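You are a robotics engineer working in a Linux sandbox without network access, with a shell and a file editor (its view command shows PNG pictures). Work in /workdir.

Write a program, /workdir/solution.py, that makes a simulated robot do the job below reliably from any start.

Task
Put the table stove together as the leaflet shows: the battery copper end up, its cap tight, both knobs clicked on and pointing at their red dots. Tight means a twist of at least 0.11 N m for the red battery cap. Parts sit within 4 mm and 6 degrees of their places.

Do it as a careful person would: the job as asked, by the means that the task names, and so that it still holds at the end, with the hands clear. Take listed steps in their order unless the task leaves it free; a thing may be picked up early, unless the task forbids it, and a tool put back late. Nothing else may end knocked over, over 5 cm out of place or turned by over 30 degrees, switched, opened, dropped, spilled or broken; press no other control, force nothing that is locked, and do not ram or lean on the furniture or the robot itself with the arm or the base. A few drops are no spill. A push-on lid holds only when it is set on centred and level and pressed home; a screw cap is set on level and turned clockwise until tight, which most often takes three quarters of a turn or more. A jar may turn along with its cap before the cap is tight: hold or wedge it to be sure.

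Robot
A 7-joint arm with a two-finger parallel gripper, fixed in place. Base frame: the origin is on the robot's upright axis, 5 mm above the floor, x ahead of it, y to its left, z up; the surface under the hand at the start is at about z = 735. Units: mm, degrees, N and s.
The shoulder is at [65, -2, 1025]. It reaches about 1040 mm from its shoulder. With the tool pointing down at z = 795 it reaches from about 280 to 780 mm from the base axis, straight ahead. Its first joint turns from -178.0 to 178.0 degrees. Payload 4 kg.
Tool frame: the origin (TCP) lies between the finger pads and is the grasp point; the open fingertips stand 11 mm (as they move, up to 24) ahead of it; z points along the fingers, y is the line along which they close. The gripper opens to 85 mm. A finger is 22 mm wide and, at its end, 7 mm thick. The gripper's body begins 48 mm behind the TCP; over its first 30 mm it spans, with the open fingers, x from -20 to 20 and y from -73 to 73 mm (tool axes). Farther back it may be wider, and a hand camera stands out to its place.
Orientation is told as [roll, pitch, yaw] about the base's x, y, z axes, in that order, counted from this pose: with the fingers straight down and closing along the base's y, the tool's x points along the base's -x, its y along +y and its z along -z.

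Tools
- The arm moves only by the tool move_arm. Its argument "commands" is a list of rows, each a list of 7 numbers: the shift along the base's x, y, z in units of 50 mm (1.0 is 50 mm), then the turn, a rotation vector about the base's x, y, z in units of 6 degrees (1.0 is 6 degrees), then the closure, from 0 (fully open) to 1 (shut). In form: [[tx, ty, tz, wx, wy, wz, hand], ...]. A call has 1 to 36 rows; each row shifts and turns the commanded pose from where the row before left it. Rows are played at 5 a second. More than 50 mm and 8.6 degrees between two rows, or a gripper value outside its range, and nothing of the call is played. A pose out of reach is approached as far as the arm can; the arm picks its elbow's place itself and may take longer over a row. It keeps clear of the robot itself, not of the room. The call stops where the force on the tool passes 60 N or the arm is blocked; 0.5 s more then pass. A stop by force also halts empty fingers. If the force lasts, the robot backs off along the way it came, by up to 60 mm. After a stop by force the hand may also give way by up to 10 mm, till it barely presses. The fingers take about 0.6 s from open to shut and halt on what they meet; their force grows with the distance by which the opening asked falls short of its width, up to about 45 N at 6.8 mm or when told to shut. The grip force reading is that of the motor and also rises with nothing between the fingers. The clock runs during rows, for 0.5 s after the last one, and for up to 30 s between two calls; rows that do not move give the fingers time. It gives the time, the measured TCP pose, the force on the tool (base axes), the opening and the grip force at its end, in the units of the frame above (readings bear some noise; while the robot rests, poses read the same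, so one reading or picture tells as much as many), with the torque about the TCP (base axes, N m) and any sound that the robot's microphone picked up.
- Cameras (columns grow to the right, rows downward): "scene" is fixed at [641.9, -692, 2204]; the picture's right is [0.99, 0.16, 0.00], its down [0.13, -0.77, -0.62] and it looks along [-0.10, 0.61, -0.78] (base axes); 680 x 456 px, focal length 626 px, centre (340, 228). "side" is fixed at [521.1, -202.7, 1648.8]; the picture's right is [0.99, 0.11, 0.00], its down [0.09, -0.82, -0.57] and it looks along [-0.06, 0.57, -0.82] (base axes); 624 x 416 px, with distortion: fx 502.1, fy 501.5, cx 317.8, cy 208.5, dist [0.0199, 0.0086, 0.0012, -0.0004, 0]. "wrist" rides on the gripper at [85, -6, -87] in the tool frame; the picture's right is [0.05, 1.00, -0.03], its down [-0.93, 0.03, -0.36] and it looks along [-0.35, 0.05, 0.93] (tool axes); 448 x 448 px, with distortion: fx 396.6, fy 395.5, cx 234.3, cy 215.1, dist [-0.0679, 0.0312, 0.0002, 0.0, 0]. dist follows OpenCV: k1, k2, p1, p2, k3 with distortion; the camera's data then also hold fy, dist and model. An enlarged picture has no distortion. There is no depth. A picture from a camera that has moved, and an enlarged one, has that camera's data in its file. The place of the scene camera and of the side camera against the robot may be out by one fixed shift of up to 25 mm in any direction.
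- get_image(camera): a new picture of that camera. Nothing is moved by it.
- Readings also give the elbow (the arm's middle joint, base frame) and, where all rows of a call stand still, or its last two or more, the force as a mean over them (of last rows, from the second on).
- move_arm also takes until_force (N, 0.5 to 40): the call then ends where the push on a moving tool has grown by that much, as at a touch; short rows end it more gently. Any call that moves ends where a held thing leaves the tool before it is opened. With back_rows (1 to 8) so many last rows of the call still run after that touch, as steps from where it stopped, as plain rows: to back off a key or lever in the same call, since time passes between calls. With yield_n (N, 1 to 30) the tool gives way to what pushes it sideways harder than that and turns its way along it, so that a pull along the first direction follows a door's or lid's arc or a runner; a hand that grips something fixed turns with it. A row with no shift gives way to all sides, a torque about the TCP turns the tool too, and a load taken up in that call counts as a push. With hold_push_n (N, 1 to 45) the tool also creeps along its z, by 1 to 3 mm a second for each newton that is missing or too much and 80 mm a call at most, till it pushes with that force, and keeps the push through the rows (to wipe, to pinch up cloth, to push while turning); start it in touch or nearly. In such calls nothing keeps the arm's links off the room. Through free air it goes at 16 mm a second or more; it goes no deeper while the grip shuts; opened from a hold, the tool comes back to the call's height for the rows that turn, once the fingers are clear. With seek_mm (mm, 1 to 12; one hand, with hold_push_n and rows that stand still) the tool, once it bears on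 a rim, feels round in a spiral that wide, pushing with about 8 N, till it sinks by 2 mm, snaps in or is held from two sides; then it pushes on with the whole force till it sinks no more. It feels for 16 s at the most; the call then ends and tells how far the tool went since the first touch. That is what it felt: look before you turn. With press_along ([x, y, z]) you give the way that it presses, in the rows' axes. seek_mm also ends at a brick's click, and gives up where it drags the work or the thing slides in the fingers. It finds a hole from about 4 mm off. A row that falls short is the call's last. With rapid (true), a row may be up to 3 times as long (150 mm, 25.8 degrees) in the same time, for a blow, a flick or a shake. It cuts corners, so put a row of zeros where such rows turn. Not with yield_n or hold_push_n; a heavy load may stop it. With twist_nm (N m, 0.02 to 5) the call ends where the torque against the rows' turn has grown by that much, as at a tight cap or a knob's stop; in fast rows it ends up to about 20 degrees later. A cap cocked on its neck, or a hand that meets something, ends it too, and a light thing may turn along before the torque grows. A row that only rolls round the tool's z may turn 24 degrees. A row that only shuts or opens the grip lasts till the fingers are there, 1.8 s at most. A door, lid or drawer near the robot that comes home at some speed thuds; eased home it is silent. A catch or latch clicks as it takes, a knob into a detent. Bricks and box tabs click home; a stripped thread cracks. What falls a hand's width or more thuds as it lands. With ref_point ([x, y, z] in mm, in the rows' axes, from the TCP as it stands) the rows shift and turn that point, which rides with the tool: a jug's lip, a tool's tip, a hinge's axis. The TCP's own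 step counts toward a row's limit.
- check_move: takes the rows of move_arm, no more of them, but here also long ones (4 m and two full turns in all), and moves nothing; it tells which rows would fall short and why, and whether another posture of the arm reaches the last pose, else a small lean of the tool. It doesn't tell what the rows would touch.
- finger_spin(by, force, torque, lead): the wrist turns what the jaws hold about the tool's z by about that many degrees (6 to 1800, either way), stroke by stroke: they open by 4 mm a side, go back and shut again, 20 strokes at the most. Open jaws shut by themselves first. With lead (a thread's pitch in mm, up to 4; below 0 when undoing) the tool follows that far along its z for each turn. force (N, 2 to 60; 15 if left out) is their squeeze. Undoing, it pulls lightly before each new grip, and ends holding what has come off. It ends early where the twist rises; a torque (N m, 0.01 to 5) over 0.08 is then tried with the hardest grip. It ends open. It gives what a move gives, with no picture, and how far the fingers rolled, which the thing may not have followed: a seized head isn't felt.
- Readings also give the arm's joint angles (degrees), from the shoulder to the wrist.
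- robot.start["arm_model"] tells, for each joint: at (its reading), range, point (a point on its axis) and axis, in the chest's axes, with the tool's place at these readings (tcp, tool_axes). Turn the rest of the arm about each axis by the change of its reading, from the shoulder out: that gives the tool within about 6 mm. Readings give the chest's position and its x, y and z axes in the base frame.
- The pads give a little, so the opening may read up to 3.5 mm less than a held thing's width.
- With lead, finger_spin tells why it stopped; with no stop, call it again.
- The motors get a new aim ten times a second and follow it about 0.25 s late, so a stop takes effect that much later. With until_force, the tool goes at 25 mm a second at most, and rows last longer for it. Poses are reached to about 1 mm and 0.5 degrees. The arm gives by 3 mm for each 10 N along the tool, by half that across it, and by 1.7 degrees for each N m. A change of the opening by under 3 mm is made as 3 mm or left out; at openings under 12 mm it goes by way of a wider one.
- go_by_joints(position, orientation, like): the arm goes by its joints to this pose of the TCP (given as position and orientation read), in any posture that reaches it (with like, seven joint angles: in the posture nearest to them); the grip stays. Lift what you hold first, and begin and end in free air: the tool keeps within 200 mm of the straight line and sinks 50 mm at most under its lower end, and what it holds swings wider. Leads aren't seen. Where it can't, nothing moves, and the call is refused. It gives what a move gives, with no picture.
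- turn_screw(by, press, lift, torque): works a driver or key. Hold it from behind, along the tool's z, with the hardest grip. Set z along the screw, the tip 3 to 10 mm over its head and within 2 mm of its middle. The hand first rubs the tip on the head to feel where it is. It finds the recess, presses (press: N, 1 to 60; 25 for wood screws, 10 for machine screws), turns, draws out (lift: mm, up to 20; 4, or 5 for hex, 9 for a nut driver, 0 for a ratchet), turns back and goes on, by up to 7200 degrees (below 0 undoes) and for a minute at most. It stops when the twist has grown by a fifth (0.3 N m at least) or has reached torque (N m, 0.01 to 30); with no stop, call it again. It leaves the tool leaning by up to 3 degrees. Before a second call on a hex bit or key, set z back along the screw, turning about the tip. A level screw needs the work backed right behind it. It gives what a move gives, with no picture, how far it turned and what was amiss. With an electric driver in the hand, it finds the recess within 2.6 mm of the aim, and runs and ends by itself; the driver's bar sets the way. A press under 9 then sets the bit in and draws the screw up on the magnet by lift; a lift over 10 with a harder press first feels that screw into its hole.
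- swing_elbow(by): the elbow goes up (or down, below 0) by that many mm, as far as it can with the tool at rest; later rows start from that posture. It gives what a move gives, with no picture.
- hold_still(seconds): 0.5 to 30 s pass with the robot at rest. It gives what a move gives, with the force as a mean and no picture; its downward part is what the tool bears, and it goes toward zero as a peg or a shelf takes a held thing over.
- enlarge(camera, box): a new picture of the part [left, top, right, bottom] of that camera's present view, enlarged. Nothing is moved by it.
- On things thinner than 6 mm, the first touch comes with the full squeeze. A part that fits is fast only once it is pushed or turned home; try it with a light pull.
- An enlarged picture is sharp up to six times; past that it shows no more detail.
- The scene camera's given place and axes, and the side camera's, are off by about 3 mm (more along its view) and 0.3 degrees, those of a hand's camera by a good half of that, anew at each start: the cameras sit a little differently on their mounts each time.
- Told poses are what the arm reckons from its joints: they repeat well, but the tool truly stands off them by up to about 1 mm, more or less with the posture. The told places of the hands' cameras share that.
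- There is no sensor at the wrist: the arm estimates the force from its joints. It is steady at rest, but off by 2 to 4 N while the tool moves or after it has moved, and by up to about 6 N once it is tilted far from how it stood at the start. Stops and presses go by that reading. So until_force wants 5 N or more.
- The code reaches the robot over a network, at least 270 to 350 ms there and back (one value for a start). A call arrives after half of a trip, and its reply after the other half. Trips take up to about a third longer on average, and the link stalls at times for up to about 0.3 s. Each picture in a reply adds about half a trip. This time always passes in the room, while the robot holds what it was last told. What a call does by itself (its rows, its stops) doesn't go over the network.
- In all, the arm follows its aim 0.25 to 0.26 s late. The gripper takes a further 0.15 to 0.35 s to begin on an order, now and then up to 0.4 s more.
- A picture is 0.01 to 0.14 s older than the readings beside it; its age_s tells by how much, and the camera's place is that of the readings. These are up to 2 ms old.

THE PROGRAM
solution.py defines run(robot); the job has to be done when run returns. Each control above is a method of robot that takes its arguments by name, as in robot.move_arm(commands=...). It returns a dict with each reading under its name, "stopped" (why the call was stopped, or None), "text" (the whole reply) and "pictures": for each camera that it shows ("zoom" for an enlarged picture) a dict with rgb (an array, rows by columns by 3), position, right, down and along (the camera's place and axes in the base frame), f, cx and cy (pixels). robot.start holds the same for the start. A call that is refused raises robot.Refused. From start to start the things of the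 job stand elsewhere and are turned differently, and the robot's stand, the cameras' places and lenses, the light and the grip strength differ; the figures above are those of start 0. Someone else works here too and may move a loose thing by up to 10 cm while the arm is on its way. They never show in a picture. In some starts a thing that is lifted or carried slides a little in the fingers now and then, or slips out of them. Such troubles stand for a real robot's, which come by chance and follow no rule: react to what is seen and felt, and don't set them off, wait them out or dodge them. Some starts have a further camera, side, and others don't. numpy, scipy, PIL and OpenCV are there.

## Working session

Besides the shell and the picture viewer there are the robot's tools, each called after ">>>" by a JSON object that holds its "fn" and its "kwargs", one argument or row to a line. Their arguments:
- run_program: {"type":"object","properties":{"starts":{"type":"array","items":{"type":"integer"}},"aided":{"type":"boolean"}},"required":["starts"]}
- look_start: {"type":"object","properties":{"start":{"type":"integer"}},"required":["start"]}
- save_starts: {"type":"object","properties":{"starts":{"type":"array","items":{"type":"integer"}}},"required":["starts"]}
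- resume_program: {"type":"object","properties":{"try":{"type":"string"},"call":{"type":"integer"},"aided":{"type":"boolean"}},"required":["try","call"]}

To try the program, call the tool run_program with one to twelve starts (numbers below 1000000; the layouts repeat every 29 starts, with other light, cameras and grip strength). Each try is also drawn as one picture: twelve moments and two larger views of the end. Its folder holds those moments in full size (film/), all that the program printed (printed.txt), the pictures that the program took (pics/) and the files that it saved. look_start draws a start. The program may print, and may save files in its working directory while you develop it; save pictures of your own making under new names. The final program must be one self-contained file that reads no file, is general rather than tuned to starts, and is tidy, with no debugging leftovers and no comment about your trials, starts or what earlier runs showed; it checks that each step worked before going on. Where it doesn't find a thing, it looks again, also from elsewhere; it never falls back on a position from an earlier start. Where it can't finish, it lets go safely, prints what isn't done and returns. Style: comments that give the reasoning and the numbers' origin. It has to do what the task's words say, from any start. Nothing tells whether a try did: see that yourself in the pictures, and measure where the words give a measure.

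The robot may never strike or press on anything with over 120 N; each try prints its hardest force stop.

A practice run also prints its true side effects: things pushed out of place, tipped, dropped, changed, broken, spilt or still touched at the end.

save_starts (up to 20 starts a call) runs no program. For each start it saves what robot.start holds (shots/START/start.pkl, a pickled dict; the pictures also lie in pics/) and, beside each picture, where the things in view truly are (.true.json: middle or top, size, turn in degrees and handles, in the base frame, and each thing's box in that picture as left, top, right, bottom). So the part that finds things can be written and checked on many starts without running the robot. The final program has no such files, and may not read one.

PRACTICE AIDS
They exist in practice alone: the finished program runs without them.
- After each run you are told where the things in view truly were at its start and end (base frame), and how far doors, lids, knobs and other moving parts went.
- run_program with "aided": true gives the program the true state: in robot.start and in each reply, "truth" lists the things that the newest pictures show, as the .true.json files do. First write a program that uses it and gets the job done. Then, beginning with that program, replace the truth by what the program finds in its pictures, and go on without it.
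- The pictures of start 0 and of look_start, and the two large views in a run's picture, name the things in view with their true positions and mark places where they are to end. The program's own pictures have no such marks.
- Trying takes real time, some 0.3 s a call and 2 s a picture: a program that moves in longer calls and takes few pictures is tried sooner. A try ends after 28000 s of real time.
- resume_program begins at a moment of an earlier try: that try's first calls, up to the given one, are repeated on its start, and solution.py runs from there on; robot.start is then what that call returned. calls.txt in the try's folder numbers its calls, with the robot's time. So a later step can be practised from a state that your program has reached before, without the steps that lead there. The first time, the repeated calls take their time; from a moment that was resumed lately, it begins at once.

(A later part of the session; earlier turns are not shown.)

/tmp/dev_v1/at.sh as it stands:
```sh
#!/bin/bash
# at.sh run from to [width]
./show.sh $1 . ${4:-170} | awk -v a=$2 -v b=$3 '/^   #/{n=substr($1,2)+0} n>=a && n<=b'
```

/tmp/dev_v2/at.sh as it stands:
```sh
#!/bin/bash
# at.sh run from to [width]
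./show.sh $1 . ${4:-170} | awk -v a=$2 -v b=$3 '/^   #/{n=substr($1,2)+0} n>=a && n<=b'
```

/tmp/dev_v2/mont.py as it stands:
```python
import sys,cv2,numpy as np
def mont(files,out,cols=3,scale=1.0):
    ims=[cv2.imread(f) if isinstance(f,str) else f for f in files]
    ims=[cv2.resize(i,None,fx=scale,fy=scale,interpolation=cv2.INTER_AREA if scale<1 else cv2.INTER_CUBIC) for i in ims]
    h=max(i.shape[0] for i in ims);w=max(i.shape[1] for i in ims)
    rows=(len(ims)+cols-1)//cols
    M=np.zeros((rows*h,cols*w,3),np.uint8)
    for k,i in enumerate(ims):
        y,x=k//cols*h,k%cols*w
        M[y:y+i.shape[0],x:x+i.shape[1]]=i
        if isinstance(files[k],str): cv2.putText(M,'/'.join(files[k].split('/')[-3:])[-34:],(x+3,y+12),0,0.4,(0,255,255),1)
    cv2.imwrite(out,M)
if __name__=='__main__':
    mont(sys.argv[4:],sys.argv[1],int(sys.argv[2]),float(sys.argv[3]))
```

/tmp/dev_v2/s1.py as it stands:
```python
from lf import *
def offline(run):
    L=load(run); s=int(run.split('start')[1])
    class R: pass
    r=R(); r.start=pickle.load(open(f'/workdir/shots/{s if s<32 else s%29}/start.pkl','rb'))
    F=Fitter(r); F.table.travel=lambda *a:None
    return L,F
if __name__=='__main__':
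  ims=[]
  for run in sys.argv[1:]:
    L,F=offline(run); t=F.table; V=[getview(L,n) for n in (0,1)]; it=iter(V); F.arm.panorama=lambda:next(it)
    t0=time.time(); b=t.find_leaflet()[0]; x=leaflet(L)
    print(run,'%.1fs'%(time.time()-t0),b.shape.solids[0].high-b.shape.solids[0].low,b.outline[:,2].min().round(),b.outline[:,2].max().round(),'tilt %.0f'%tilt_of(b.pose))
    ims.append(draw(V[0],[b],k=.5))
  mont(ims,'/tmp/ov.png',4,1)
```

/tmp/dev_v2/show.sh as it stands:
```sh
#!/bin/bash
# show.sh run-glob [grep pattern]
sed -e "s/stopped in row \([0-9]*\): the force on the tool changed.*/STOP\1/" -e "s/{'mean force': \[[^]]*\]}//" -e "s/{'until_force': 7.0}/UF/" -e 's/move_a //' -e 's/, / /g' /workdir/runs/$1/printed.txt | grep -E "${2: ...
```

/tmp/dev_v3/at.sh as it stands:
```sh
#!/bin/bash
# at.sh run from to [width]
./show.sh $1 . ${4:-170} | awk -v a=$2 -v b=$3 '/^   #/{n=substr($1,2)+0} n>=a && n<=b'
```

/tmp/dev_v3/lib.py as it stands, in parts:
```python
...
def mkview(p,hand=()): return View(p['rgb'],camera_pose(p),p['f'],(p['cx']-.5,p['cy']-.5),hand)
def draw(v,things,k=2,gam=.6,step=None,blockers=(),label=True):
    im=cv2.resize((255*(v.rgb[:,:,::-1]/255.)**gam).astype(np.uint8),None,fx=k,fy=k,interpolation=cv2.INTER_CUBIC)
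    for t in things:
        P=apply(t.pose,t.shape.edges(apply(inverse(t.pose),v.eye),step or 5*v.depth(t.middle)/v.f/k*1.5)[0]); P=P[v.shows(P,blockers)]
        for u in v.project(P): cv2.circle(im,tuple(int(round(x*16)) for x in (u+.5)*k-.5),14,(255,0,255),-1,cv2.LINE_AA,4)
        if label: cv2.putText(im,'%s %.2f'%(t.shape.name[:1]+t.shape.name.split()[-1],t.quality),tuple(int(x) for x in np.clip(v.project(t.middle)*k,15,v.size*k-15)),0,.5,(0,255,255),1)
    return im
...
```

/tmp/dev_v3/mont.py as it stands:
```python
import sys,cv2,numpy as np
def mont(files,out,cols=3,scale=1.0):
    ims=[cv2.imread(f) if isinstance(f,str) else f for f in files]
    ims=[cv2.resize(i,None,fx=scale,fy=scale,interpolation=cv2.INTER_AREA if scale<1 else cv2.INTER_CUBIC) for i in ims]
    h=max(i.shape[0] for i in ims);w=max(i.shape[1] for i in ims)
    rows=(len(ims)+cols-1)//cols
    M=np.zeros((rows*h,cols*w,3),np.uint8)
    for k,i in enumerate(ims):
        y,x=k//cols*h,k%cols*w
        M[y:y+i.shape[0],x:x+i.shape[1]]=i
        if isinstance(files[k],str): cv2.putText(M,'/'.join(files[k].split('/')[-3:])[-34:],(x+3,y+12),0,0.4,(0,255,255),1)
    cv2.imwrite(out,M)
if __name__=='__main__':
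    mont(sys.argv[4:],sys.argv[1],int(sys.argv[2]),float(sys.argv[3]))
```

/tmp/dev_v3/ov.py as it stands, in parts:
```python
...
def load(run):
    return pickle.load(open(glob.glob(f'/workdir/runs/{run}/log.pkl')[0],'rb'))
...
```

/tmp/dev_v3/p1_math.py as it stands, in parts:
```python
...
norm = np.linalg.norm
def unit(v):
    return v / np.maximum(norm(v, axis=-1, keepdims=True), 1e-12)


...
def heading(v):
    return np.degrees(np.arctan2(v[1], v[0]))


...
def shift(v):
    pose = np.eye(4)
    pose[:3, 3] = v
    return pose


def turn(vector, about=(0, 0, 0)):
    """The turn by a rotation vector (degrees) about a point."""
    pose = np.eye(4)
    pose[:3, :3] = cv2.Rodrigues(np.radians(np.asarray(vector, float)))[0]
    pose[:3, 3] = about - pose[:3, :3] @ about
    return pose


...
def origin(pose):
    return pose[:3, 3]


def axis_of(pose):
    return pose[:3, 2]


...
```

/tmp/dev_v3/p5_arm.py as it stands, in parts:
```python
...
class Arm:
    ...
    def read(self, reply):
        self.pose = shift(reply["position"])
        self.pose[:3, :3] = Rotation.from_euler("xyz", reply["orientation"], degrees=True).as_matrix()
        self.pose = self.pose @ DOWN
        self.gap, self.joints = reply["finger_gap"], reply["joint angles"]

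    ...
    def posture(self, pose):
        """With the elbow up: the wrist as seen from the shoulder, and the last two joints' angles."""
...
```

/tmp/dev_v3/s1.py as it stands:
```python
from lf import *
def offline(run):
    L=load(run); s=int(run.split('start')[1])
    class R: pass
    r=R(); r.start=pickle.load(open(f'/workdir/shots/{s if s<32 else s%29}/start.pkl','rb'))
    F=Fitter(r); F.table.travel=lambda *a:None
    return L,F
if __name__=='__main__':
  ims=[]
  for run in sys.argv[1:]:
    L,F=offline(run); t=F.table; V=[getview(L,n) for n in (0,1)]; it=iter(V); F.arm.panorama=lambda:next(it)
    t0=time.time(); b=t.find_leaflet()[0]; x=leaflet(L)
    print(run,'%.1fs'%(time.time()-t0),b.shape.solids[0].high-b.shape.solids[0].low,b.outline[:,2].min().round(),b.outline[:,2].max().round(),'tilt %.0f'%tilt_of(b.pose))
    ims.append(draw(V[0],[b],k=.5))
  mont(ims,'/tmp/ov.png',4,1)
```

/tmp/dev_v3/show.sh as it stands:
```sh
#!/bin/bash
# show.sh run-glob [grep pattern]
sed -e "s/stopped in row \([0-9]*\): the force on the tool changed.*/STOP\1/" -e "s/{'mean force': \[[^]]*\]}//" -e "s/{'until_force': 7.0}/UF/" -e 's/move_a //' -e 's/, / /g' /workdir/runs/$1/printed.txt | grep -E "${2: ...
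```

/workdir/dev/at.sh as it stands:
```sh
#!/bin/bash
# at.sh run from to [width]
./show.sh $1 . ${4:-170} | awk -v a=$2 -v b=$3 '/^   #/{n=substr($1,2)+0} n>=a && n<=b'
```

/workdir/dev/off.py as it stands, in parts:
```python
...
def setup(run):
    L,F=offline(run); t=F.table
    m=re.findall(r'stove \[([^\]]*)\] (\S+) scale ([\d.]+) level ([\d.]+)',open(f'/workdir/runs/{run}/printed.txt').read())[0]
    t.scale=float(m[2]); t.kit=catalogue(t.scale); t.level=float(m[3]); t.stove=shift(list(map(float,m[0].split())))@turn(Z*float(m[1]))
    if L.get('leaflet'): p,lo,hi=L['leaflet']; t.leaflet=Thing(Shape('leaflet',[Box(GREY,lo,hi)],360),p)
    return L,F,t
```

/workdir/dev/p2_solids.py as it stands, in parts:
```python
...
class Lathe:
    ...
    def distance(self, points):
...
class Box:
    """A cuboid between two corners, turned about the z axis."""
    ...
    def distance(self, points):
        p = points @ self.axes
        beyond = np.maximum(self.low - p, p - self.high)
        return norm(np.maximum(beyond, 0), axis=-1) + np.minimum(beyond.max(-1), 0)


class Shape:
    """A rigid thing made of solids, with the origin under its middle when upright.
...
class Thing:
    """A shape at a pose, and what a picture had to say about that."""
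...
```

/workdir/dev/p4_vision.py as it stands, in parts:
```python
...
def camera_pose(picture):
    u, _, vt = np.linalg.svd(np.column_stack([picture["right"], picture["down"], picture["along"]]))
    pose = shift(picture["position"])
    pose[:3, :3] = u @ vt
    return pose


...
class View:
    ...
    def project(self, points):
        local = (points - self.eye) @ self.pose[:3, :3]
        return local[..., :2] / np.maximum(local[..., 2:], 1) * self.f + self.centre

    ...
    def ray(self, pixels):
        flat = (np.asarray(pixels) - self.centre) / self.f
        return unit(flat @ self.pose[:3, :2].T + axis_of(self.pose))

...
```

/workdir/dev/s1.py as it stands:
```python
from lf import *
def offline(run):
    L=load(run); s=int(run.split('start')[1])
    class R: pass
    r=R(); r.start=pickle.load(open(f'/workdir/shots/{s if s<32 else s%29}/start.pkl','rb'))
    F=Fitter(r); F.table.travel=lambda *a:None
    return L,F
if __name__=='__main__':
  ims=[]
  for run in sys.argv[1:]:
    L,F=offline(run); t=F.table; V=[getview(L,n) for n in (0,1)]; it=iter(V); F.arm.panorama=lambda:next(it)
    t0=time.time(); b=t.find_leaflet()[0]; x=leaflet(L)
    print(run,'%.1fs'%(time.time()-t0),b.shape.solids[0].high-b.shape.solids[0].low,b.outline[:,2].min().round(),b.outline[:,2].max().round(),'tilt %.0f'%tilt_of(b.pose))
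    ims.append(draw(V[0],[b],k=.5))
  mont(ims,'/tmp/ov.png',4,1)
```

View /workdir/runs/018_start15/film.png

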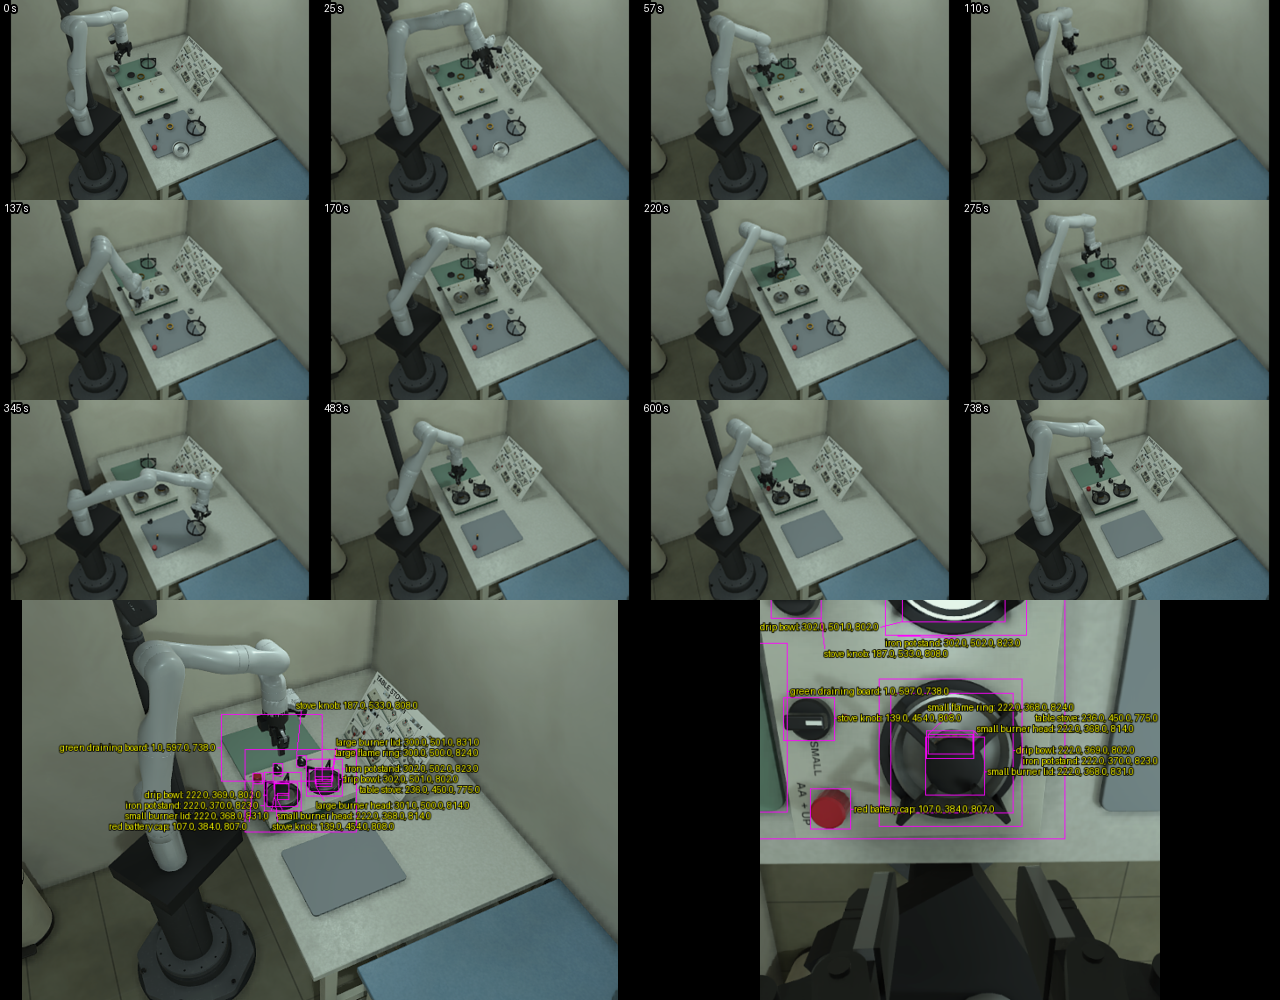

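```bash
cd /workdir/dev && export OMP_NUM_THREADS=1 OPENBLAS_NUM_THREADS=1 && cat > m1.py <<'EOF'
from lib import *
ims=[]
for s in range(29):
    S=pickle.load(open(f'/workdir/shots/{s}/start.pkl','rb'))
    p=S['pictures']['scene']; v=mkview(p)
    print(s,np.round(p['position']),np.round(S['joint angles'][:4]),S['elbow'],'side' in S['pictures'] and np.round(S['pictures']['side']['position']), v.project(np.array([[-60,150,1500.]])).round())
    if s in (15,2,0,6,8,11):
        im=cv2.resize((255*(p['rgb'][:,:,::-1]/255.)**.55).astype(np.uint8),None,fx=2,fy=2,interpolation=cv2.INTER_CUBIC)
        ims.append(im[:800,:640])
mont(ims,'/tmp/ov.png',3,1)
EOF
python3 m1.py
```

```text
0 [ 642. -692. 2204.] [72. 20. -0. 90.] [108.2, 136.0, 1420.0] [ 521. -203. 1649.] [[34. 61.]]
1 [ 776. -184. 1642.] [-31.  23. -58.  87.] [190.8, -90.0, 1413.9] [1290.  174. 1901.] [[-242. -226.]]
2 [-325.  398. 1626.] [41. 14.  0. 80.] [138.0, 60.1, 1434.1] [ 947. -686. 2047.] [[825. -37.]]
3 [ 451. -510. 1410.] [87. 18.  0. 78.] [70.8, 128.3, 1425.0] [  527. -1138.  1812.] [[-289. -322.]]
4 [-187.  362. 1636.] [12. 20. 41. 93.] [205.0, 23.1, 1419.1] [ 578. -339. 1635.] [[851.  82.]]
5 [1161. -511. 1566.] [-45.  42. -94.  87.] [247.1, -205.2, 1342.0] [  953. -1388.  2161.] [[ -25. -146.]]
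6 [ 655. -443. 1688.] [-4. 27. 35. 76.] [254.0, -22.1, 1398.0] [ 745. -934. 2247.] [[-522. -221.]]
7 [ 982. -166. 1569.] [-44.  33. -86.  80.] [214.9, -164.0, 1380.0] [ 989. -954. 1918.] [[  -4. -255.]]
8 [ 692. -697. 1406.] [  5.  15. -31.  82.] [167.9, 3.1, 1431.0] [  837. -1341.  1761.] [[-166. -264.]]
9 [ 632. -370. 1459.] [45.  2. -1. 90.] [77.1, 9.0, 1445.0] [ 815. -978. 1858.] [[-272. -295.]]
10 [  715. -1060.  1988.] [ -1.  18. -37.  91.] [187.0, -9.0, 1426.1] [ 611. -508. 1484.] [[45.  4.]]
11 [ 421. -335. 1507.] [-20.  20. -59.  85.] [190.0, -56.8, 1421.0] [ 983.  419. 1674.] [[-414. -327.]]
12 [ 559. -439. 1645.] [36. 15. -7. 90.] [153.0, 61.9, 1431.0] [ 679. -949. 2181.] [[-261. -211.]]
13 [  288. -1228.  1839.] [54.  3. -0. 90.] [79.1, 17.1, 1445.1] [ 646. -344. 1716.] [[45.  3.]]
14 [ 591. -678. 2298.] [-27.  36. -56.  80.] [274.0, -119.9, 1367.0] [1087.  201. 1634.] [[34. 70.]]
15 [ 992. -596. 2148.] [87. 15. -1. 90.] [71.0, 109.0, 1431.0] [ 692. -153. 1622.] [[114.   1.]]
16 [ 301. -390. 1581.] [72. 20.  3. 79.] [108.0, 132.2, 1421.0] [ 242. -678. 2326.] [[-408. -163.]]
17 [ 552. -215. 1652.] [62. 17. -3. 83.] [121.0, 104.9, 1428.0] [ 756. -918. 1968.] [[-337. -220.]]
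18 [ 667. -391. 1431.] [74.  6. -0. 89.] [76.8, 38.9, 1443.1] [  931. -1013.  1759.] [[-245. -289.]]
19 [ 669. -216. 1687.] [84. 23. -2. 82.] [80.8, 160.0, 1412.8] [ 513. -774. 2286.] [[-117. -175.]]
20 [ 596. -326. 1491.] [ 87.  11. -20.  83.] [70.1, 76.0, 1438.9] [ 782. -922. 1906.] [[-303. -276.]]
21 [ 458. -715. 1802.] [78.  6. -1. 87.] [75.3, 44.0, 1443.1] [ 984. -230. 1575.] [[-110.  -69.]]
22 [ 1397. -1190.  2084.] [ -8.  22. -46.  82.] [210.9, -28.0, 1416.9] [ 852. -270. 1437.] [[131.  40.]]
23 [ 583. -338. 1393.] [91.  9. -1. 90.] [65.1, 63.1, 1441.0] [ 756. -808. 1990.] [[-294. -343.]]
24 [ 799. -350. 1581.] [ 30.  26. -10.  72.] [222.1, 88.1, 1403.1] [1165. -986. 1845.] [[-162. -272.]]
25 [1044. -194. 1524.] [20. 10. 36. 88.] [132.9, 19.0, 1438.9] [ 504. -525. 1991.] [[ 178. -250.]]
26 [1326.  266. 1848.] [ -4.  27. -42.  80.] [248.0, -21.0, 1401.1] [ 843. -178. 1534.] [[ 213. -223.]]
27 [ 468. -431. 1704.] [68. 17. -2. 78.] [111.2, 111.1, 1427.0] [ 467. -924. 2269.] [[-306.  -95.]]
28 [ 664. -132. 1654.] [64. 17. -2. 82.] [117.2, 108.1, 1428.1] [ 414. -666. 2221.] [[-417. -196.]]
```

View /tmp/ov.png

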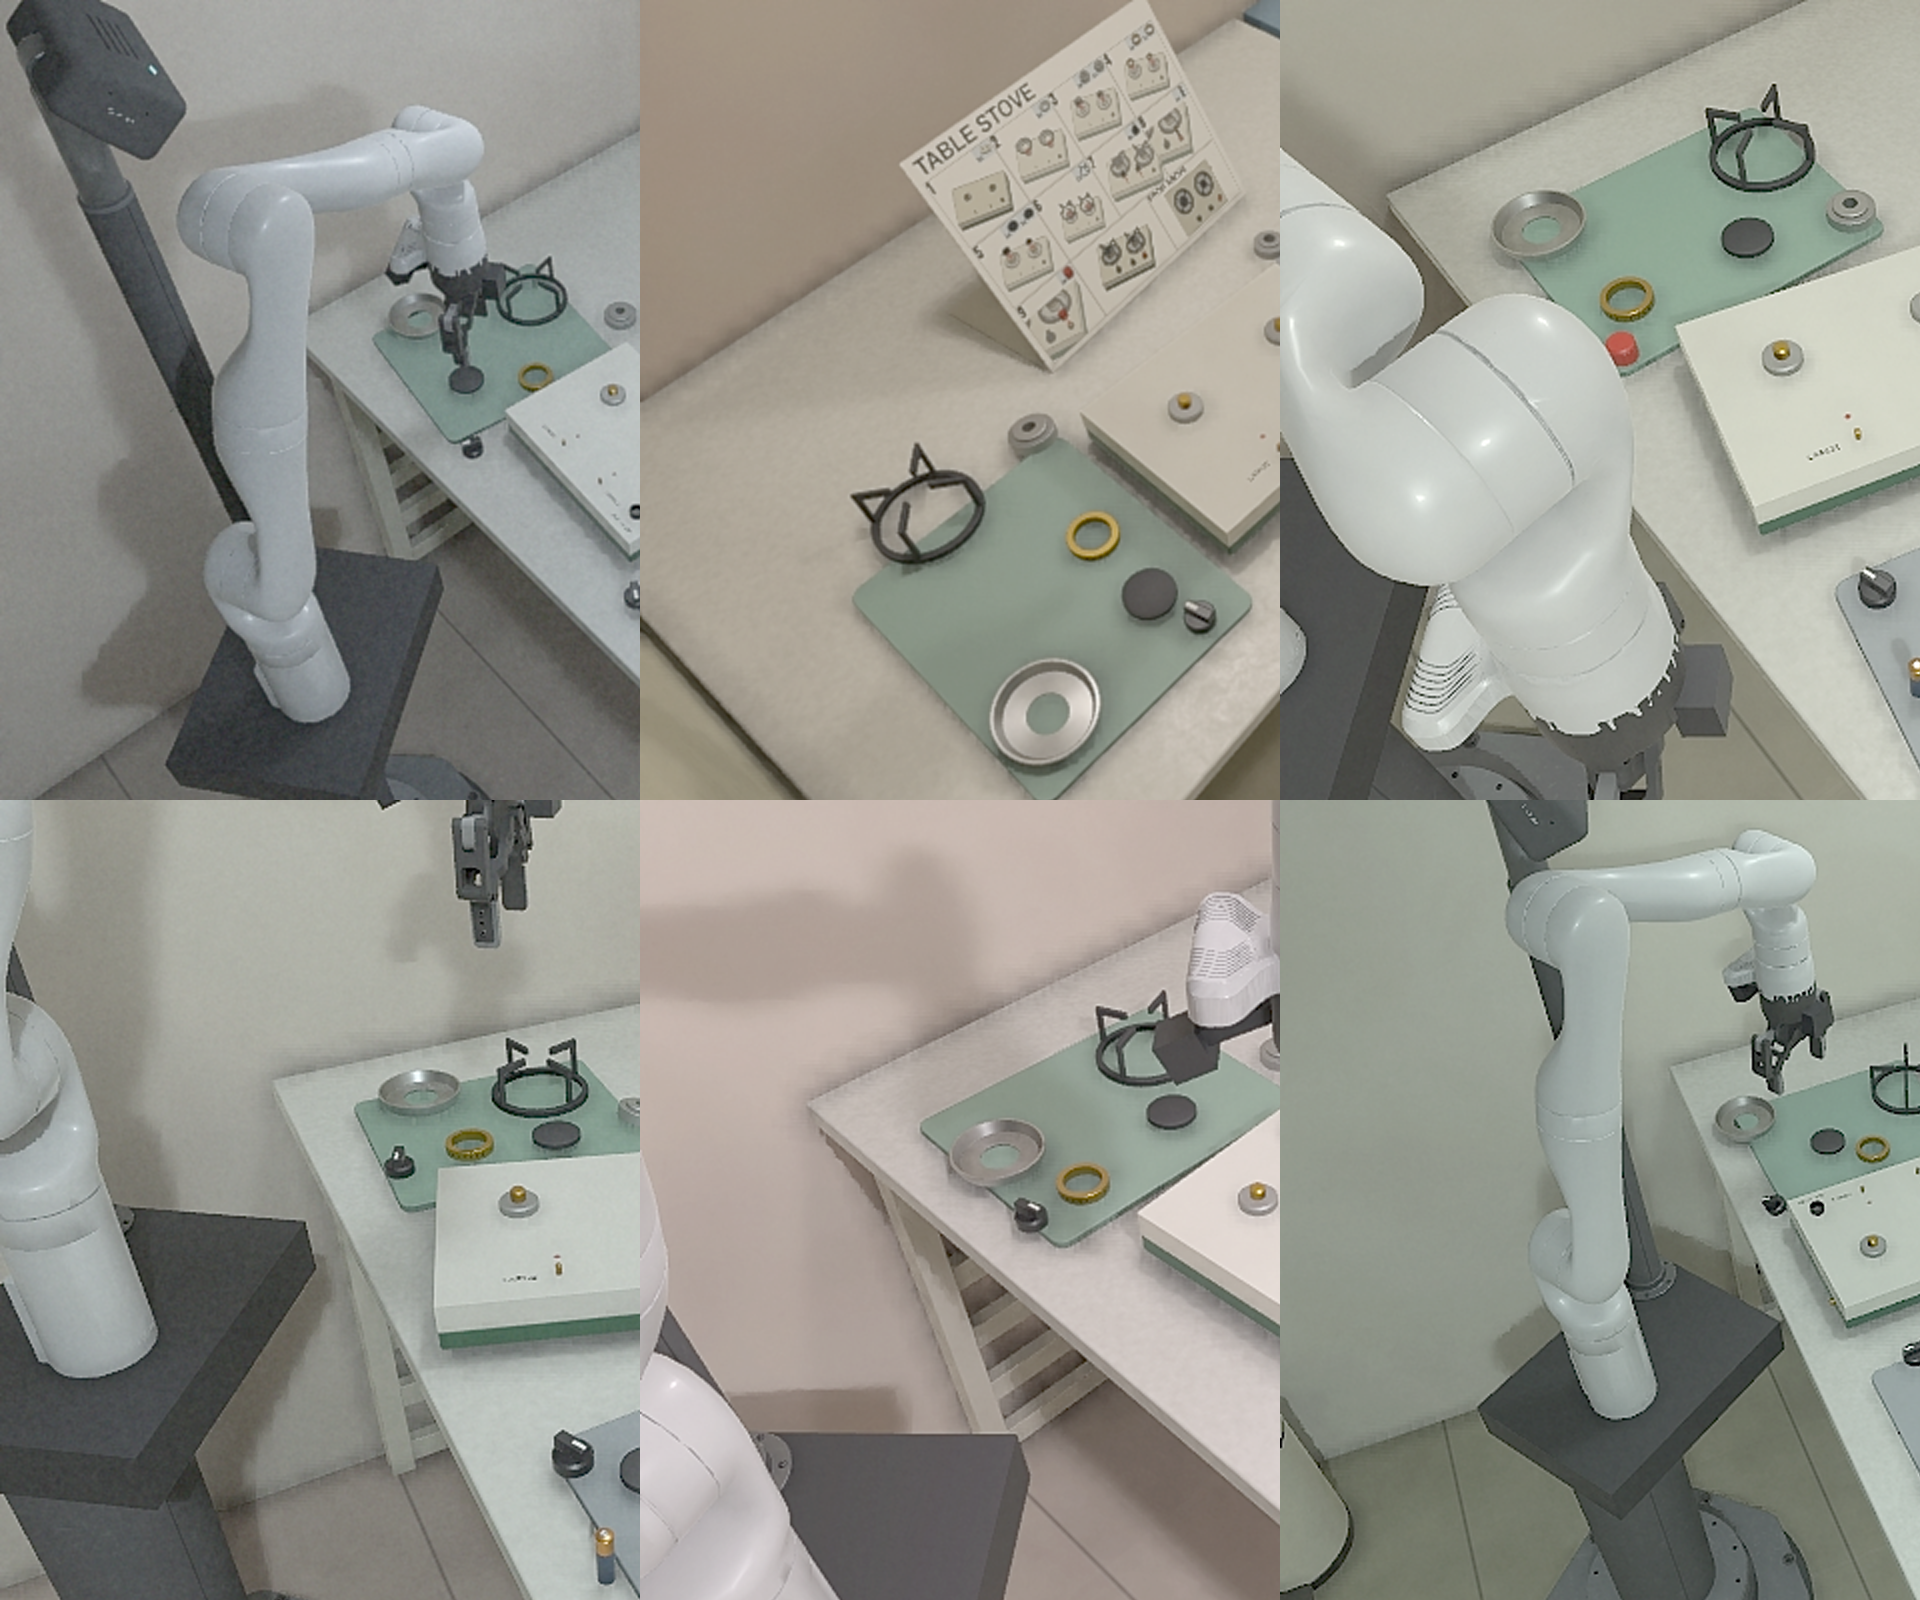

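```bash
cd /workdir/dev && export OMP_NUM_THREADS=1 OPENBLAS_NUM_THREADS=1 && cat > m2.py <<'EOF'
from lib import *
ims=[]; P=np.array([-40,150,1540.])
model=[]
if len(sys.argv)>1: exec(open('m3.py').read())
for s in range(32):
    S=pickle.load(open(f'/workdir/shots/{s}/start.pkl','rb'))
    for cam in ('scene','side'):
        if cam not in S['pictures']: continue
        p=S['pictures'][cam]; v=mkview(p); u=v.project(P)
        if (u>15).all() and (u<v.size-15).all() and len(ims)<8:
            print(len(ims),s,cam,np.round(p['position']),u.round(),p.get('dist'))
            x0,y0=np.clip(u-[70,60],0,v.size-160).astype(int)
            im=draw(v,model,k=3,gam=.5,label=False,step=6)[y0*3:y0*3+480,x0*3:x0*3+480].copy()
            cv2.putText(im,f'{s}{cam} {x0} {y0}',(5,470),0,.6,(0,255,0),2); ims.append(im)
mont(ims,'/tmp/ov.png',4,1)
EOF
python3 m2.py
```

```text
0 0 scene [ 642. -692. 2204.] [35. 43.] None
1 5 side [  953. -1388.  2161.] [110.  50.] [ 0.07 -0.03 -0.   -0.    0.  ]
2 14 scene [ 591. -678. 2298.] [35. 54.] None
3 16 side [ 242. -678. 2326.] [ 44. 137.] [ 0.04 -0.02 -0.    0.    0.  ]
4 19 side [ 513. -774. 2286.] [88. 68.] [0.06 0.01 0.   0.   0.  ]
5 22 scene [ 1397. -1190.  2084.] [134.  27.] None
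6 28 side [ 414. -666. 2221.] [ 21. 105.] [ 0.02 -0.01 -0.   -0.    0.  ]
7 30 side [ 1043. -1443.  2051.] [136.  24.] [ 0.03 -0.01 -0.   -0.    0.  ]
```

View /tmp/ov.png

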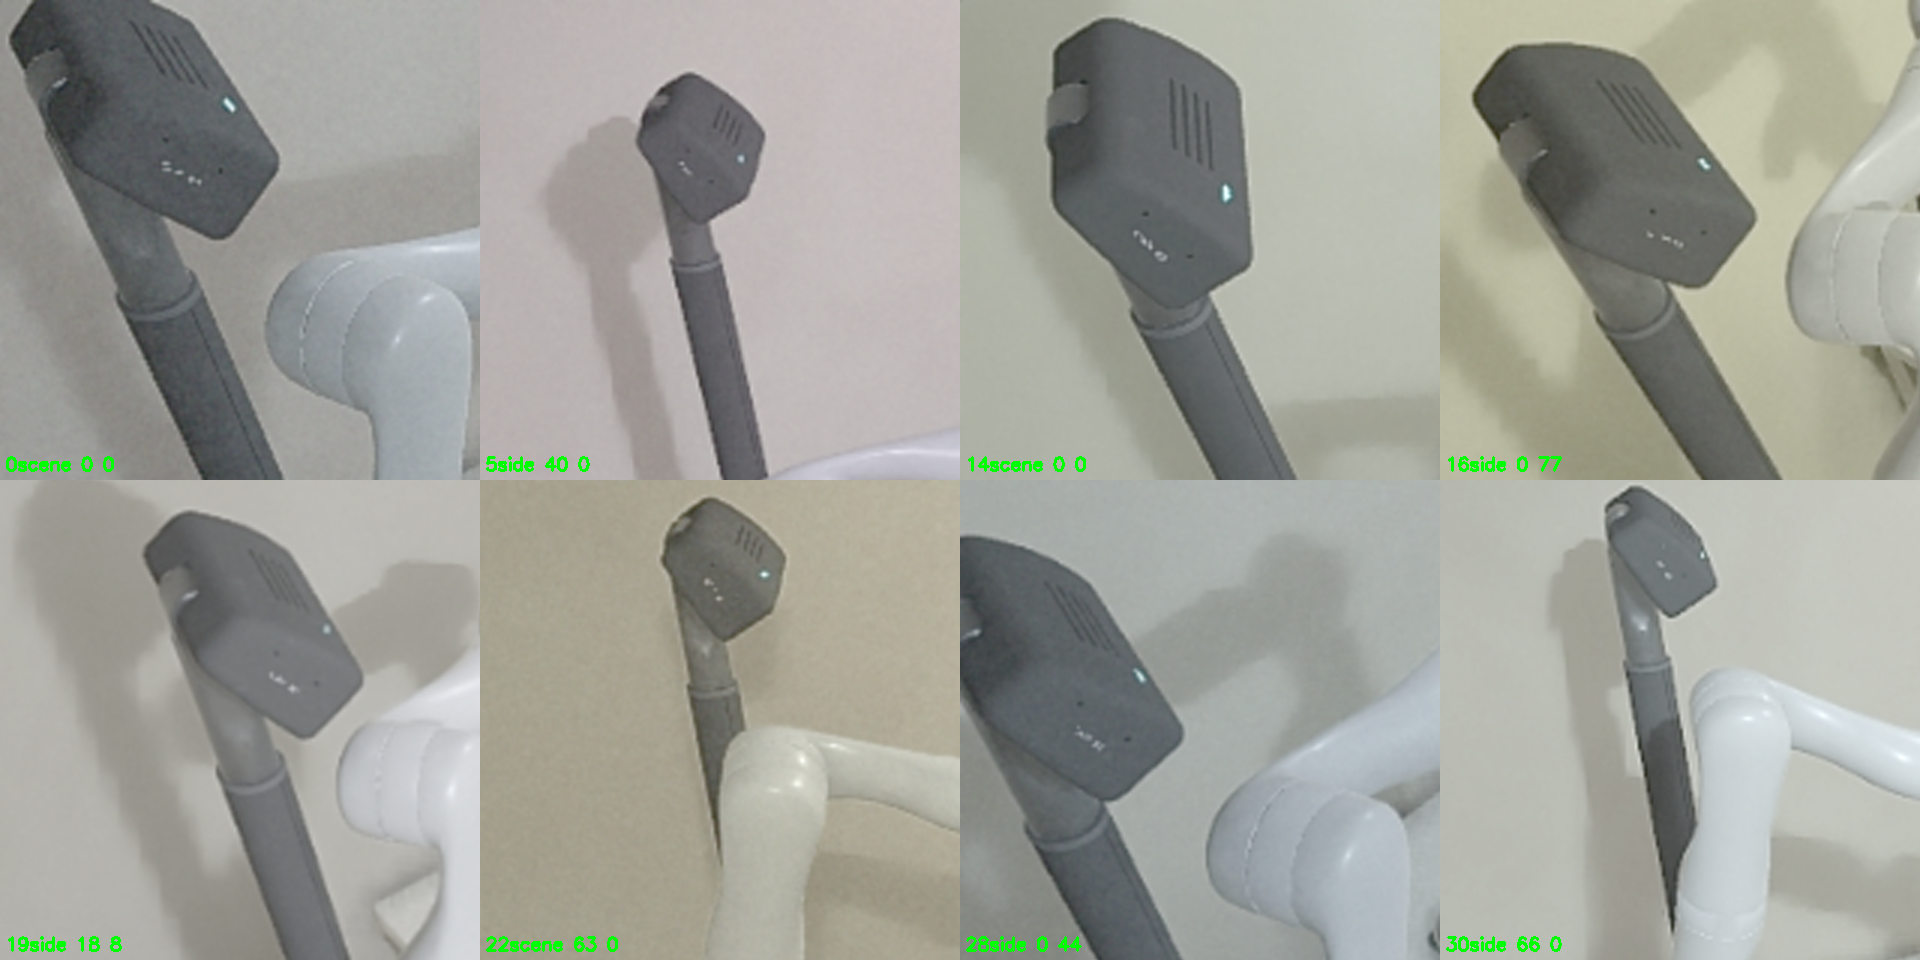

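```bash
cd /workdir/dev && export OMP_NUM_THREADS=1 OPENBLAS_NUM_THREADS=1 && cat > m4.py <<'EOF'
from lib import *
D={(0,'scene',0,0):[(157,295),(229,104),(222,238),(45,75)],(5,'side',40,0):[(215,260),(261,158),(222,222),(177,102)],(14,'scene',0,0):[(210,312),(266,193),(215,310),(106,105)],
(16,'side',0,77):[(195,313),(264,163),(258,287),(82,143)],(19,'side',18,8):[(250,290),(326,149),(306,258),(178,107)],(22,'scene',63,0):[(232,206),(285,94),(246,160),(201,43)],(30,'side',66,0):[(207,181),(263,75),(232,137),(178,32)]}
for k,name in enumerate(['collar','led','lowest','hinge']):
    A=np.zeros((3,3));b=np.zeros(3);R=[]
    for (s,cam,x0,y0),U in D.items():
        p=pickle.load(open(f'/workdir/shots/{s}/start.pkl','rb'))['pictures'][cam]; v=mkview(p); u=np.array(U[k])/3+[x0,y0]
        if 'dist' in p:
            K=np.array([[p['f'],0,p['cx']],[0,p.get('fy',p['f']),p['cy']],[0,0,1]]); u=cv2.undistortPoints(u[None,None],K,np.array(p['dist']))[0,0]*v.f+v.centre
        d=v.ray(u); M=np.eye(3)-np.outer(d,d); A+=M; b+=M@v.eye; R.append((M,v.eye))
    x=np.linalg.solve(A,b); print(name,x.round(),[round(norm(M@(x-e))) for M,e in R])
for s in range(29):
    S=pickle.load(open(f'/workdir/shots/{s}/start.pkl','rb'))
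    T=[x for f in glob.glob(f'/workdir/shots/{s}/pics/*.true.json') for x in (lambda j:j if isinstance(j,list) else j['things'])(json.load(open(f)))]
    P={(x['name'],tuple(x.get('centre',x.get('middle',[0,0,0])))) for x in T if 'board' not in x['name']}
    a=max(P,key=lambda q:heading(np.array(q[1])-[60,0,0]))
    sc=camera_pose(S['pictures']['scene']); aim=origin(sc)+axis_of(sc)*(740-origin(sc)[2])/axis_of(sc)[2]
    print(s,'bearing %.0f'%heading(aim-[60,0,0]),a[0],'%.0f'%heading(np.array(a[1])-[60,0,0]),'%.0f'%norm(np.array(a[1][:2])-[60,0]),S['chest position'][2],end=' | ')
EOF
python3 m4.py
```

```text
collar [ -47.  150. 1416.] [7, 9, 23, 5, 18, 4, 16]
led [  37.  156. 1538.] [19, 20, 22, 11, 24, 8, 13]
lowest [  15.  110. 1482.] [19, 25, 14, 13, 25, 9, 11]
hinge [ -53.  153. 1577.] [11, 7, 24, 3, 15, 3, 16]
0 bearing 49 drip bowl 95 672 1024.9 | 1 bearing 39 drip bowl 93 560 1024.7 | 2 bearing 61 drip bowl 98 682 1024.8 | 3 bearing 42 drip bowl 88 666 1024.8 | 4 bearing 37 drip bowl 78 621 1024.8 | 5 bearing 52 drip bowl 87 666 1024.8 | 6 bearing 21 drip bowl 74 538 1024.8 | 7 bearing 45 drip bowl 89 545 1024.9 | 8 bearing 21 drip bowl 74 508 1024.7 | 9 bearing 50 drip bowl 92 667 1024.6 | 10 bearing 41 drip bowl 91 562 1024.9 | 11 bearing 49 drip bowl 88 561 1024.9 | 12 bearing 24 drip bowl 84 525 1024.8 | 13 bearing 34 drip bowl 76 478 1024.7 | 14 bearing 41 drip bowl 88 545 1024.9 | 15 bearing 63 drip bowl 112 559 1024.7 | 16 bearing 39 drip bowl 79 644 1024.9 | 17 bearing 41 drip bowl 91 574 1025.0 | 18 bearing 53 drip bowl 102 523 1024.9 | 19 bearing 55 drip bowl 103 637 1024.9 | 20 bearing 55 drip bowl 98 678 1024.8 | 21 bearing 36 drip bowl 78 604 1024.9 | 22 bearing 56 drip bowl 92 561 1024.8 | 23 bearing 62 drip bowl 105 577 1024.7 | 24 bearing 32 drip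 bowl 89 421 1024.9 | 25 bearing 31 drip bowl 77 712 1024.6 | 26 bearing 44 drip bowl 95 504 1024.7 | 27 bearing 22 drip bowl 82 533 1024.8 | 28 bearing 48 drip bowl 89 621 1024.9 | 
```

```bash
cd /workdir/dev && export OMP_NUM_THREADS=1 OPENBLAS_NUM_THREADS=1 && cat > m5.py <<'EOF'
from s1 import *
HEAD=Thing(Shape('h',[Box(0,(-55,-60,-33),(55,60,33))],360),shift([-3,150,1537])@turn(40*Y))
def links(arm,pose):
    wrist = origin(pose) - arm.hand_length * axis_of(pose) - arm.shoulder
    length = min(norm(wrist), arm.span); ahead = unit(wrist)
    c = min((arm.forearm ** 2 + length ** 2 - arm.upper_arm ** 2) / (2 * arm.forearm * length), 1)
    fa = c * ahead - np.sqrt(max(1 - c ** 2, 0)) * unit(Z - ahead[2] * ahead)
    e=wrist-fa*arm.forearm
    return arm.shoulder+np.vstack([np.linspace(0*e,e,20),np.linspace(e,wrist,16)]),e+arm.shoulder,wrist
def clear(arm,pose):
    P,e,w=links(arm,pose); return HEAD.distance(P,300).min(),norm(P[:,:2]-[-50,150],axis=1).min()-28,e,heading(w)
if __name__=='__main__':
  for d in sorted(glob.glob('/workdir/runs/%s/log.pkl'%sys.argv[1])):
    run=d.split('/')[-2]; L,F=offline(run); R=[]
    for n,c,a,p0,p1,g in L['calls']:
        if c!='move_arm': continue
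        p=p0
        for r in a['commands']:
            p=shift(np.array(r[:3])*50)@turn(np.array(r[3:6])*6,origin(p))@p
            R.append((n,*clear(F.arm,p)))
    out=[]
    for k in (1,2):
        best={}
        for r in sorted(R,key=lambda r:r[k]): best.setdefault(r[0],r)
        out.append([(r[0],round(r[k]),round(r[4])) for r in list(best.values())[:4]])
    print(run,'head',out[0],'mast',out[1])
    if run.endswith('t15'): print([(n,clear(F.arm,p1)) for n,c,a,p0,p1,g in L['calls'][:4]])
EOF
python3 m5.py '01[78]_*' | sed 's/np.float64//g'
```

```text
017_start0 head [(30, 79, 66), (35, 79, 66), (3, 88, 69), (8, 93, 67)] mast [(41, 67, 95), (42, 67, 95), (45, 68, 95), (160, 94, 85)]
017_start1 head [(31, 83, 60), (37, 83, 60), (26, 93, 52), (252, 97, 80)] mast [(44, 80, 91), (46, 81, 91), (49, 81, 91), (215, 103, 82)]
017_start13 head [(3, 89, 54), (1, 90, 54), (8, 98, 53), (29, 99, 43)] mast [(62, 115, 76), (59, 115, 76), (58, 116, 76), (265, 129, 69)]
017_start16 head [(30, 86, 58), (35, 86, 58), (3, 95, 65), (8, 96, 60)] mast [(42, 113, 77), (41, 113, 77), (45, 113, 77), (3, 126, 70)]
017_start17 head [(220, 79, 87), (222, 79, 87), (226, 79, 87), (242, 80, 98)] mast [(237, 49, 102), (239, 53, 100), (240, 58, 99), (242, 59, 98)]
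017_start3 head [(1, 69, 88), (3, 69, 88), (30, 80, 63), (35, 80, 63)] mast [(229, 88, 88), (1, 88, 88), (3, 88, 88), (230, 89, 87)]
017_start4 head [(46, 92, 89), (47, 92, 89), (23, 93, 52), (33, 94, 49)] mast [(43, 83, 90), (45, 84, 89), (46, 84, 89), (47, 84, 89)]
017_start9 head [(23, 80, 65), (18, 81, 69), (28, 85, 64), (33, 85, 64)] mast [(39, 87, 88), (40, 87, 88), (43, 87, 88), (120, 105, 80)]
018_start11 head [(26, 79, 66), (20, 81, 69), (31, 83, 64), (37, 83, 64)] mast [(88, 97, 84), (91, 97, 84), (62, 97, 84), (61, 97, 84)]
018_start12 head [(225, 63, 88), (230, 64, 86), (227, 88, 87), (29, 93, 49)] mast [(225, 88, 88), (227, 88, 87), (229, 92, 86), (228, 92, 86)]
018_start14 head [(226, 89, 87), (229, 89, 86), (26, 90, 55), (225, 90, 87)] mast [(44, 86, 88), (45, 86, 88), (48, 86, 88), (226, 91, 87)]
018_start15 head [(229, 43, 113), (234, 43, 111), (1, 64, 88), (3, 64, 88)] mast [(229, 14, 113), (231, 15, 113), (67, 16, 113), (64, 16, 113)]
[(1, (np.int64(64), (87.56123471409491), array([  64.06,  109.43, 1430.94]), (87.87376127885828))), (2, (np.int64(64), (87.56123471409491), array([  64.06,  109.43, 1430.94]), (87.87376127885828))), (3, (np.int64(64), (91.07692831573297), array([  66.14,   99.16, 1433.54]), (86.45811887000986))), (4, (np.int64(73), (107.4221942835677), array([  80.53,  111.81, 1429.79]), (79.59479334078642)))]
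018_start2 head [(18, 58, 82), (23, 58, 82), (28, 69, 79), (34, 69, 79)] mast [(50, 72, 94), (41, 72, 94), (54, 72, 94), (51, 72, 94)]
018_start5 head [(27, 76, 68), (21, 77, 71), (32, 84, 65), (38, 84, 65)] mast [(45, 99, 83), (46, 99, 83), (49, 99, 83), (201, 109, 79)]
018_start6 head [(28, 98, 42), (33, 98, 42), (23, 103, 17), (18, 122, 37)] mast [(39, 123, 72), (41, 123, 72), (44, 123, 72), (189, 145, 58)]
018_start8 head [(323, 98, 68), (318, 99, 67), (320, 99, 68), (28, 101, 38)] mast [(39, 124, 71), (40, 124, 71), (88, 124, 71), (43, 125, 71)]
```

```bash
cd /workdir/dev && export OMP_NUM_THREADS=1 OPENBLAS_NUM_THREADS=1 && cat > m6.py <<'EOF'
from s1 import *
import re
R=[]
for d in sorted(glob.glob('/workdir/runs/01[78]_*/log.pkl')):
    run=d.split('/')[-2]; L,F=offline(run); C={c[0]:c for c in L['calls']}
    for n,j in re.findall(r'#(\d+) \S+ move_a.* j\[([^\]]*)\]',open(d.replace('log.pkl','printed.txt')).read()):
        w,b,r=F.arm.posture(C[int(n)][4]); R.append((*map(int,j.split()),b,r,heading(w),int(run.split('start')[1]),int(n)))
R=np.array(R)
for lo,hi in((0,10),(10,20),(20,30),(30,45),(45,99)):
    a=R[(abs(R[:,0])>=lo)&(abs(R[:,0])<hi)]; print(lo,len(a),'bend err',np.percentile(a[:,1]-a[:,3],[0,5,50,95,100]),'roll err',np.percentile(abs(a[:,2]-a[:,4]),[50,95,100]))
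print(R[R[:,1]>104][::4].round().astype(int).tolist()); print(R[abs(R[:,2])>158][::2].round().astype(int).tolist()); print(R[abs(R[:,1])<22][::2].round().astype(int).tolist())
EOF
python3 m6.py
```

```text
0 2133 bend err [-68.41  -0.51   0.06   0.65   3.36] roll err [  2.42   6.19 174.48]
10 1307 bend err [-55.42  -3.49   0.48   1.5    8.21] roll err [  7.71  15.81 159.41]
20 690 bend err [-10.76  -5.36   1.57   3.45  13.96] roll err [15.59 25.57 44.37]
30 148 bend err [-11.29  -3.48   3.6    8.39  14.18] roll err [17.62 31.41 58.05]
45 24 bend err [-23.8  -22.37   2.9   13.73  16.3 ] roll err [25.59 38.98 42.46]
[[8, 108, -56, 108, -57, 43, 16, 411], [41, 117, -113, 109, -112, 81, 11, 70], [44, 117, -113, 109, -113, 81, 11, 81], [45, 115, -106, 112, -113, 81, 11, 85]]
[[-9, 44, 160, 44, 167, 27, 9, 255], [-10, 47, 160, 47, 167, 27, 9, 257]]
[[-20, 18, -19, 25, 11, 78, 1, 51], [-20, 21, -20, 27, 6, 78, 1, 53], [-22, 6, 98, 17, 142, -16, 13, 324], [-20, 10, 96, 18, 132, -17, 13, 326], [-25, 20, -19, 27, 11, 36, 3, 55], [-20, 21, -12, 28, 14, 72, 14, 51], [-12, 20, 42, 19, 63, 12, 2, 312], [-39, 18, 89, 25, 147, 60, 5, 243], [-22, 11, 122, 19, 160, 62, 5, 247], [-24, 20, -18, 27, 16, 57, 6, 46], [-31, 18, 73, 29, 105, 7, 8, 293]]
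```

```bash
cd /workdir/dev && export OMP_NUM_THREADS=1 OPENBLAS_NUM_THREADS=1 && cat >> m6.py <<'EOF'
print('neg',R[R[:,1]<0].round().astype(int).tolist())
EOF
python3 m6.py | tail -1 | cut -c1-2500;  ./at.sh 018_start5 238 250 150 | grep -v search
```

```text
neg [[-17, -28, -141, 27, 18, 89, 4, 43], [-17, -28, -141, 27, 18, 89, 4, 45], [-18, -26, -141, 25, 18, 89, 4, 46], [-6, -34, -107, 34, 67, 82, 4, 47], [-6, -34, -107, 34, 67, 82, 4, 48]]
   #239 442.4 n9  p[215.9 399.4 917.2] o[-0.1 0.3 -180.0] F[1.7 -2.2 1.4] T[0.35 0.2 0.02] g16.7/0.0 j[  8  54 -65]  
   #240 444.1 n1  p[216.0 399.6 916.8] o[0.2 0.0 -179.9] F[2.5 -2.7 0.6] T[0.38 0.25 -0.02] g85.1/0.1 j[  8  55 -65]  
  v75 measure_part knob q0.83 s1.00 c1.0 at[169.2 409.2 759.2] tilt 29.6 d[-0.6  0.2 -1.8] [-0.1  2.6  2.1] err[-0.8  1.2  0.2] truetilt 30
> plan  #242
  plan 0.1s ('cost 0.70' 'width 11.5' 'lean pick 20 drop 12' array([ 0.   7.5 37.8]))
   #243 455.0 n25  p[180.2 388.6 826.3] o[14.3 13.9 -12.7] F[1.8 -2.4 0.4] T[0.25 0.11 -0.1] g24.0/0.1 j[-39  18  89]  
   #244 457.3 swing_ n0 {'by': 300} p[180.3 388.5 826.1] o[14.2 13.8 -12.8] F[1.1 -0.7 0.8] T[-0.09 0.06 -0.09] g24.0/0.0 j[-21  19 123]  {'out of rea
  v76 pick knob q0.85 s1.00 c1.0 at[170.8 408.4 759.6] tilt 29.5 d[ 1.6 -0.8  0.3] [ 0.1 -0.1 -0.3] err[0.8 0.4 0.6] truetilt 30
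   #246 460.6 n3 UF p[173.9 401.6 784.4] o[14.2 13.8 -13.3] F[2.1 -1.1 0.7] T[-0.01 0.18 0.03] g24.0/0.0 j[-22  11 122]  
   #247 462.3 n1  p[174.0 401.4 784.8] o[14.2 13.8 -13.3] F[2.2 -1.4 1.1] T[0.09 0.09 0.04] g12.1/47.2 j[-22  11 122]  
   #248 463.9 n1 {'until_force': 14.0} p[174.3 401.3 804.3] o[14.2 13.8 -13.3] F[1.1 -3.2 -0.1] T[0.46 0.05 -0.21] g12.1/46.8 j[-21  14 120]  
   #249 468.8 n20  p[341.2 398.3 895.3] o[0.1 -12.1 -128.0] F[2.6 0.5 0.3] T[-0.27 0.13 -0.18] g11.7/46.7 j[22 76  9]  
  v77 after knob q0.77 s0.76 c1.0 at[336.7 392.8 869.7] tilt 0.5 d[ 0.1  0.5 -0.4] [-0.3  0.2 -0. ] err[-0.3 -0.2  0.7] truetilt 1
  v77 line_up spindle q0.77 s1.00 c1.0 at[337.7 390.5 807.5] tilt 0.0 d[ 1.1 -1.4 -0.1] [0. 0. 0.] 
```

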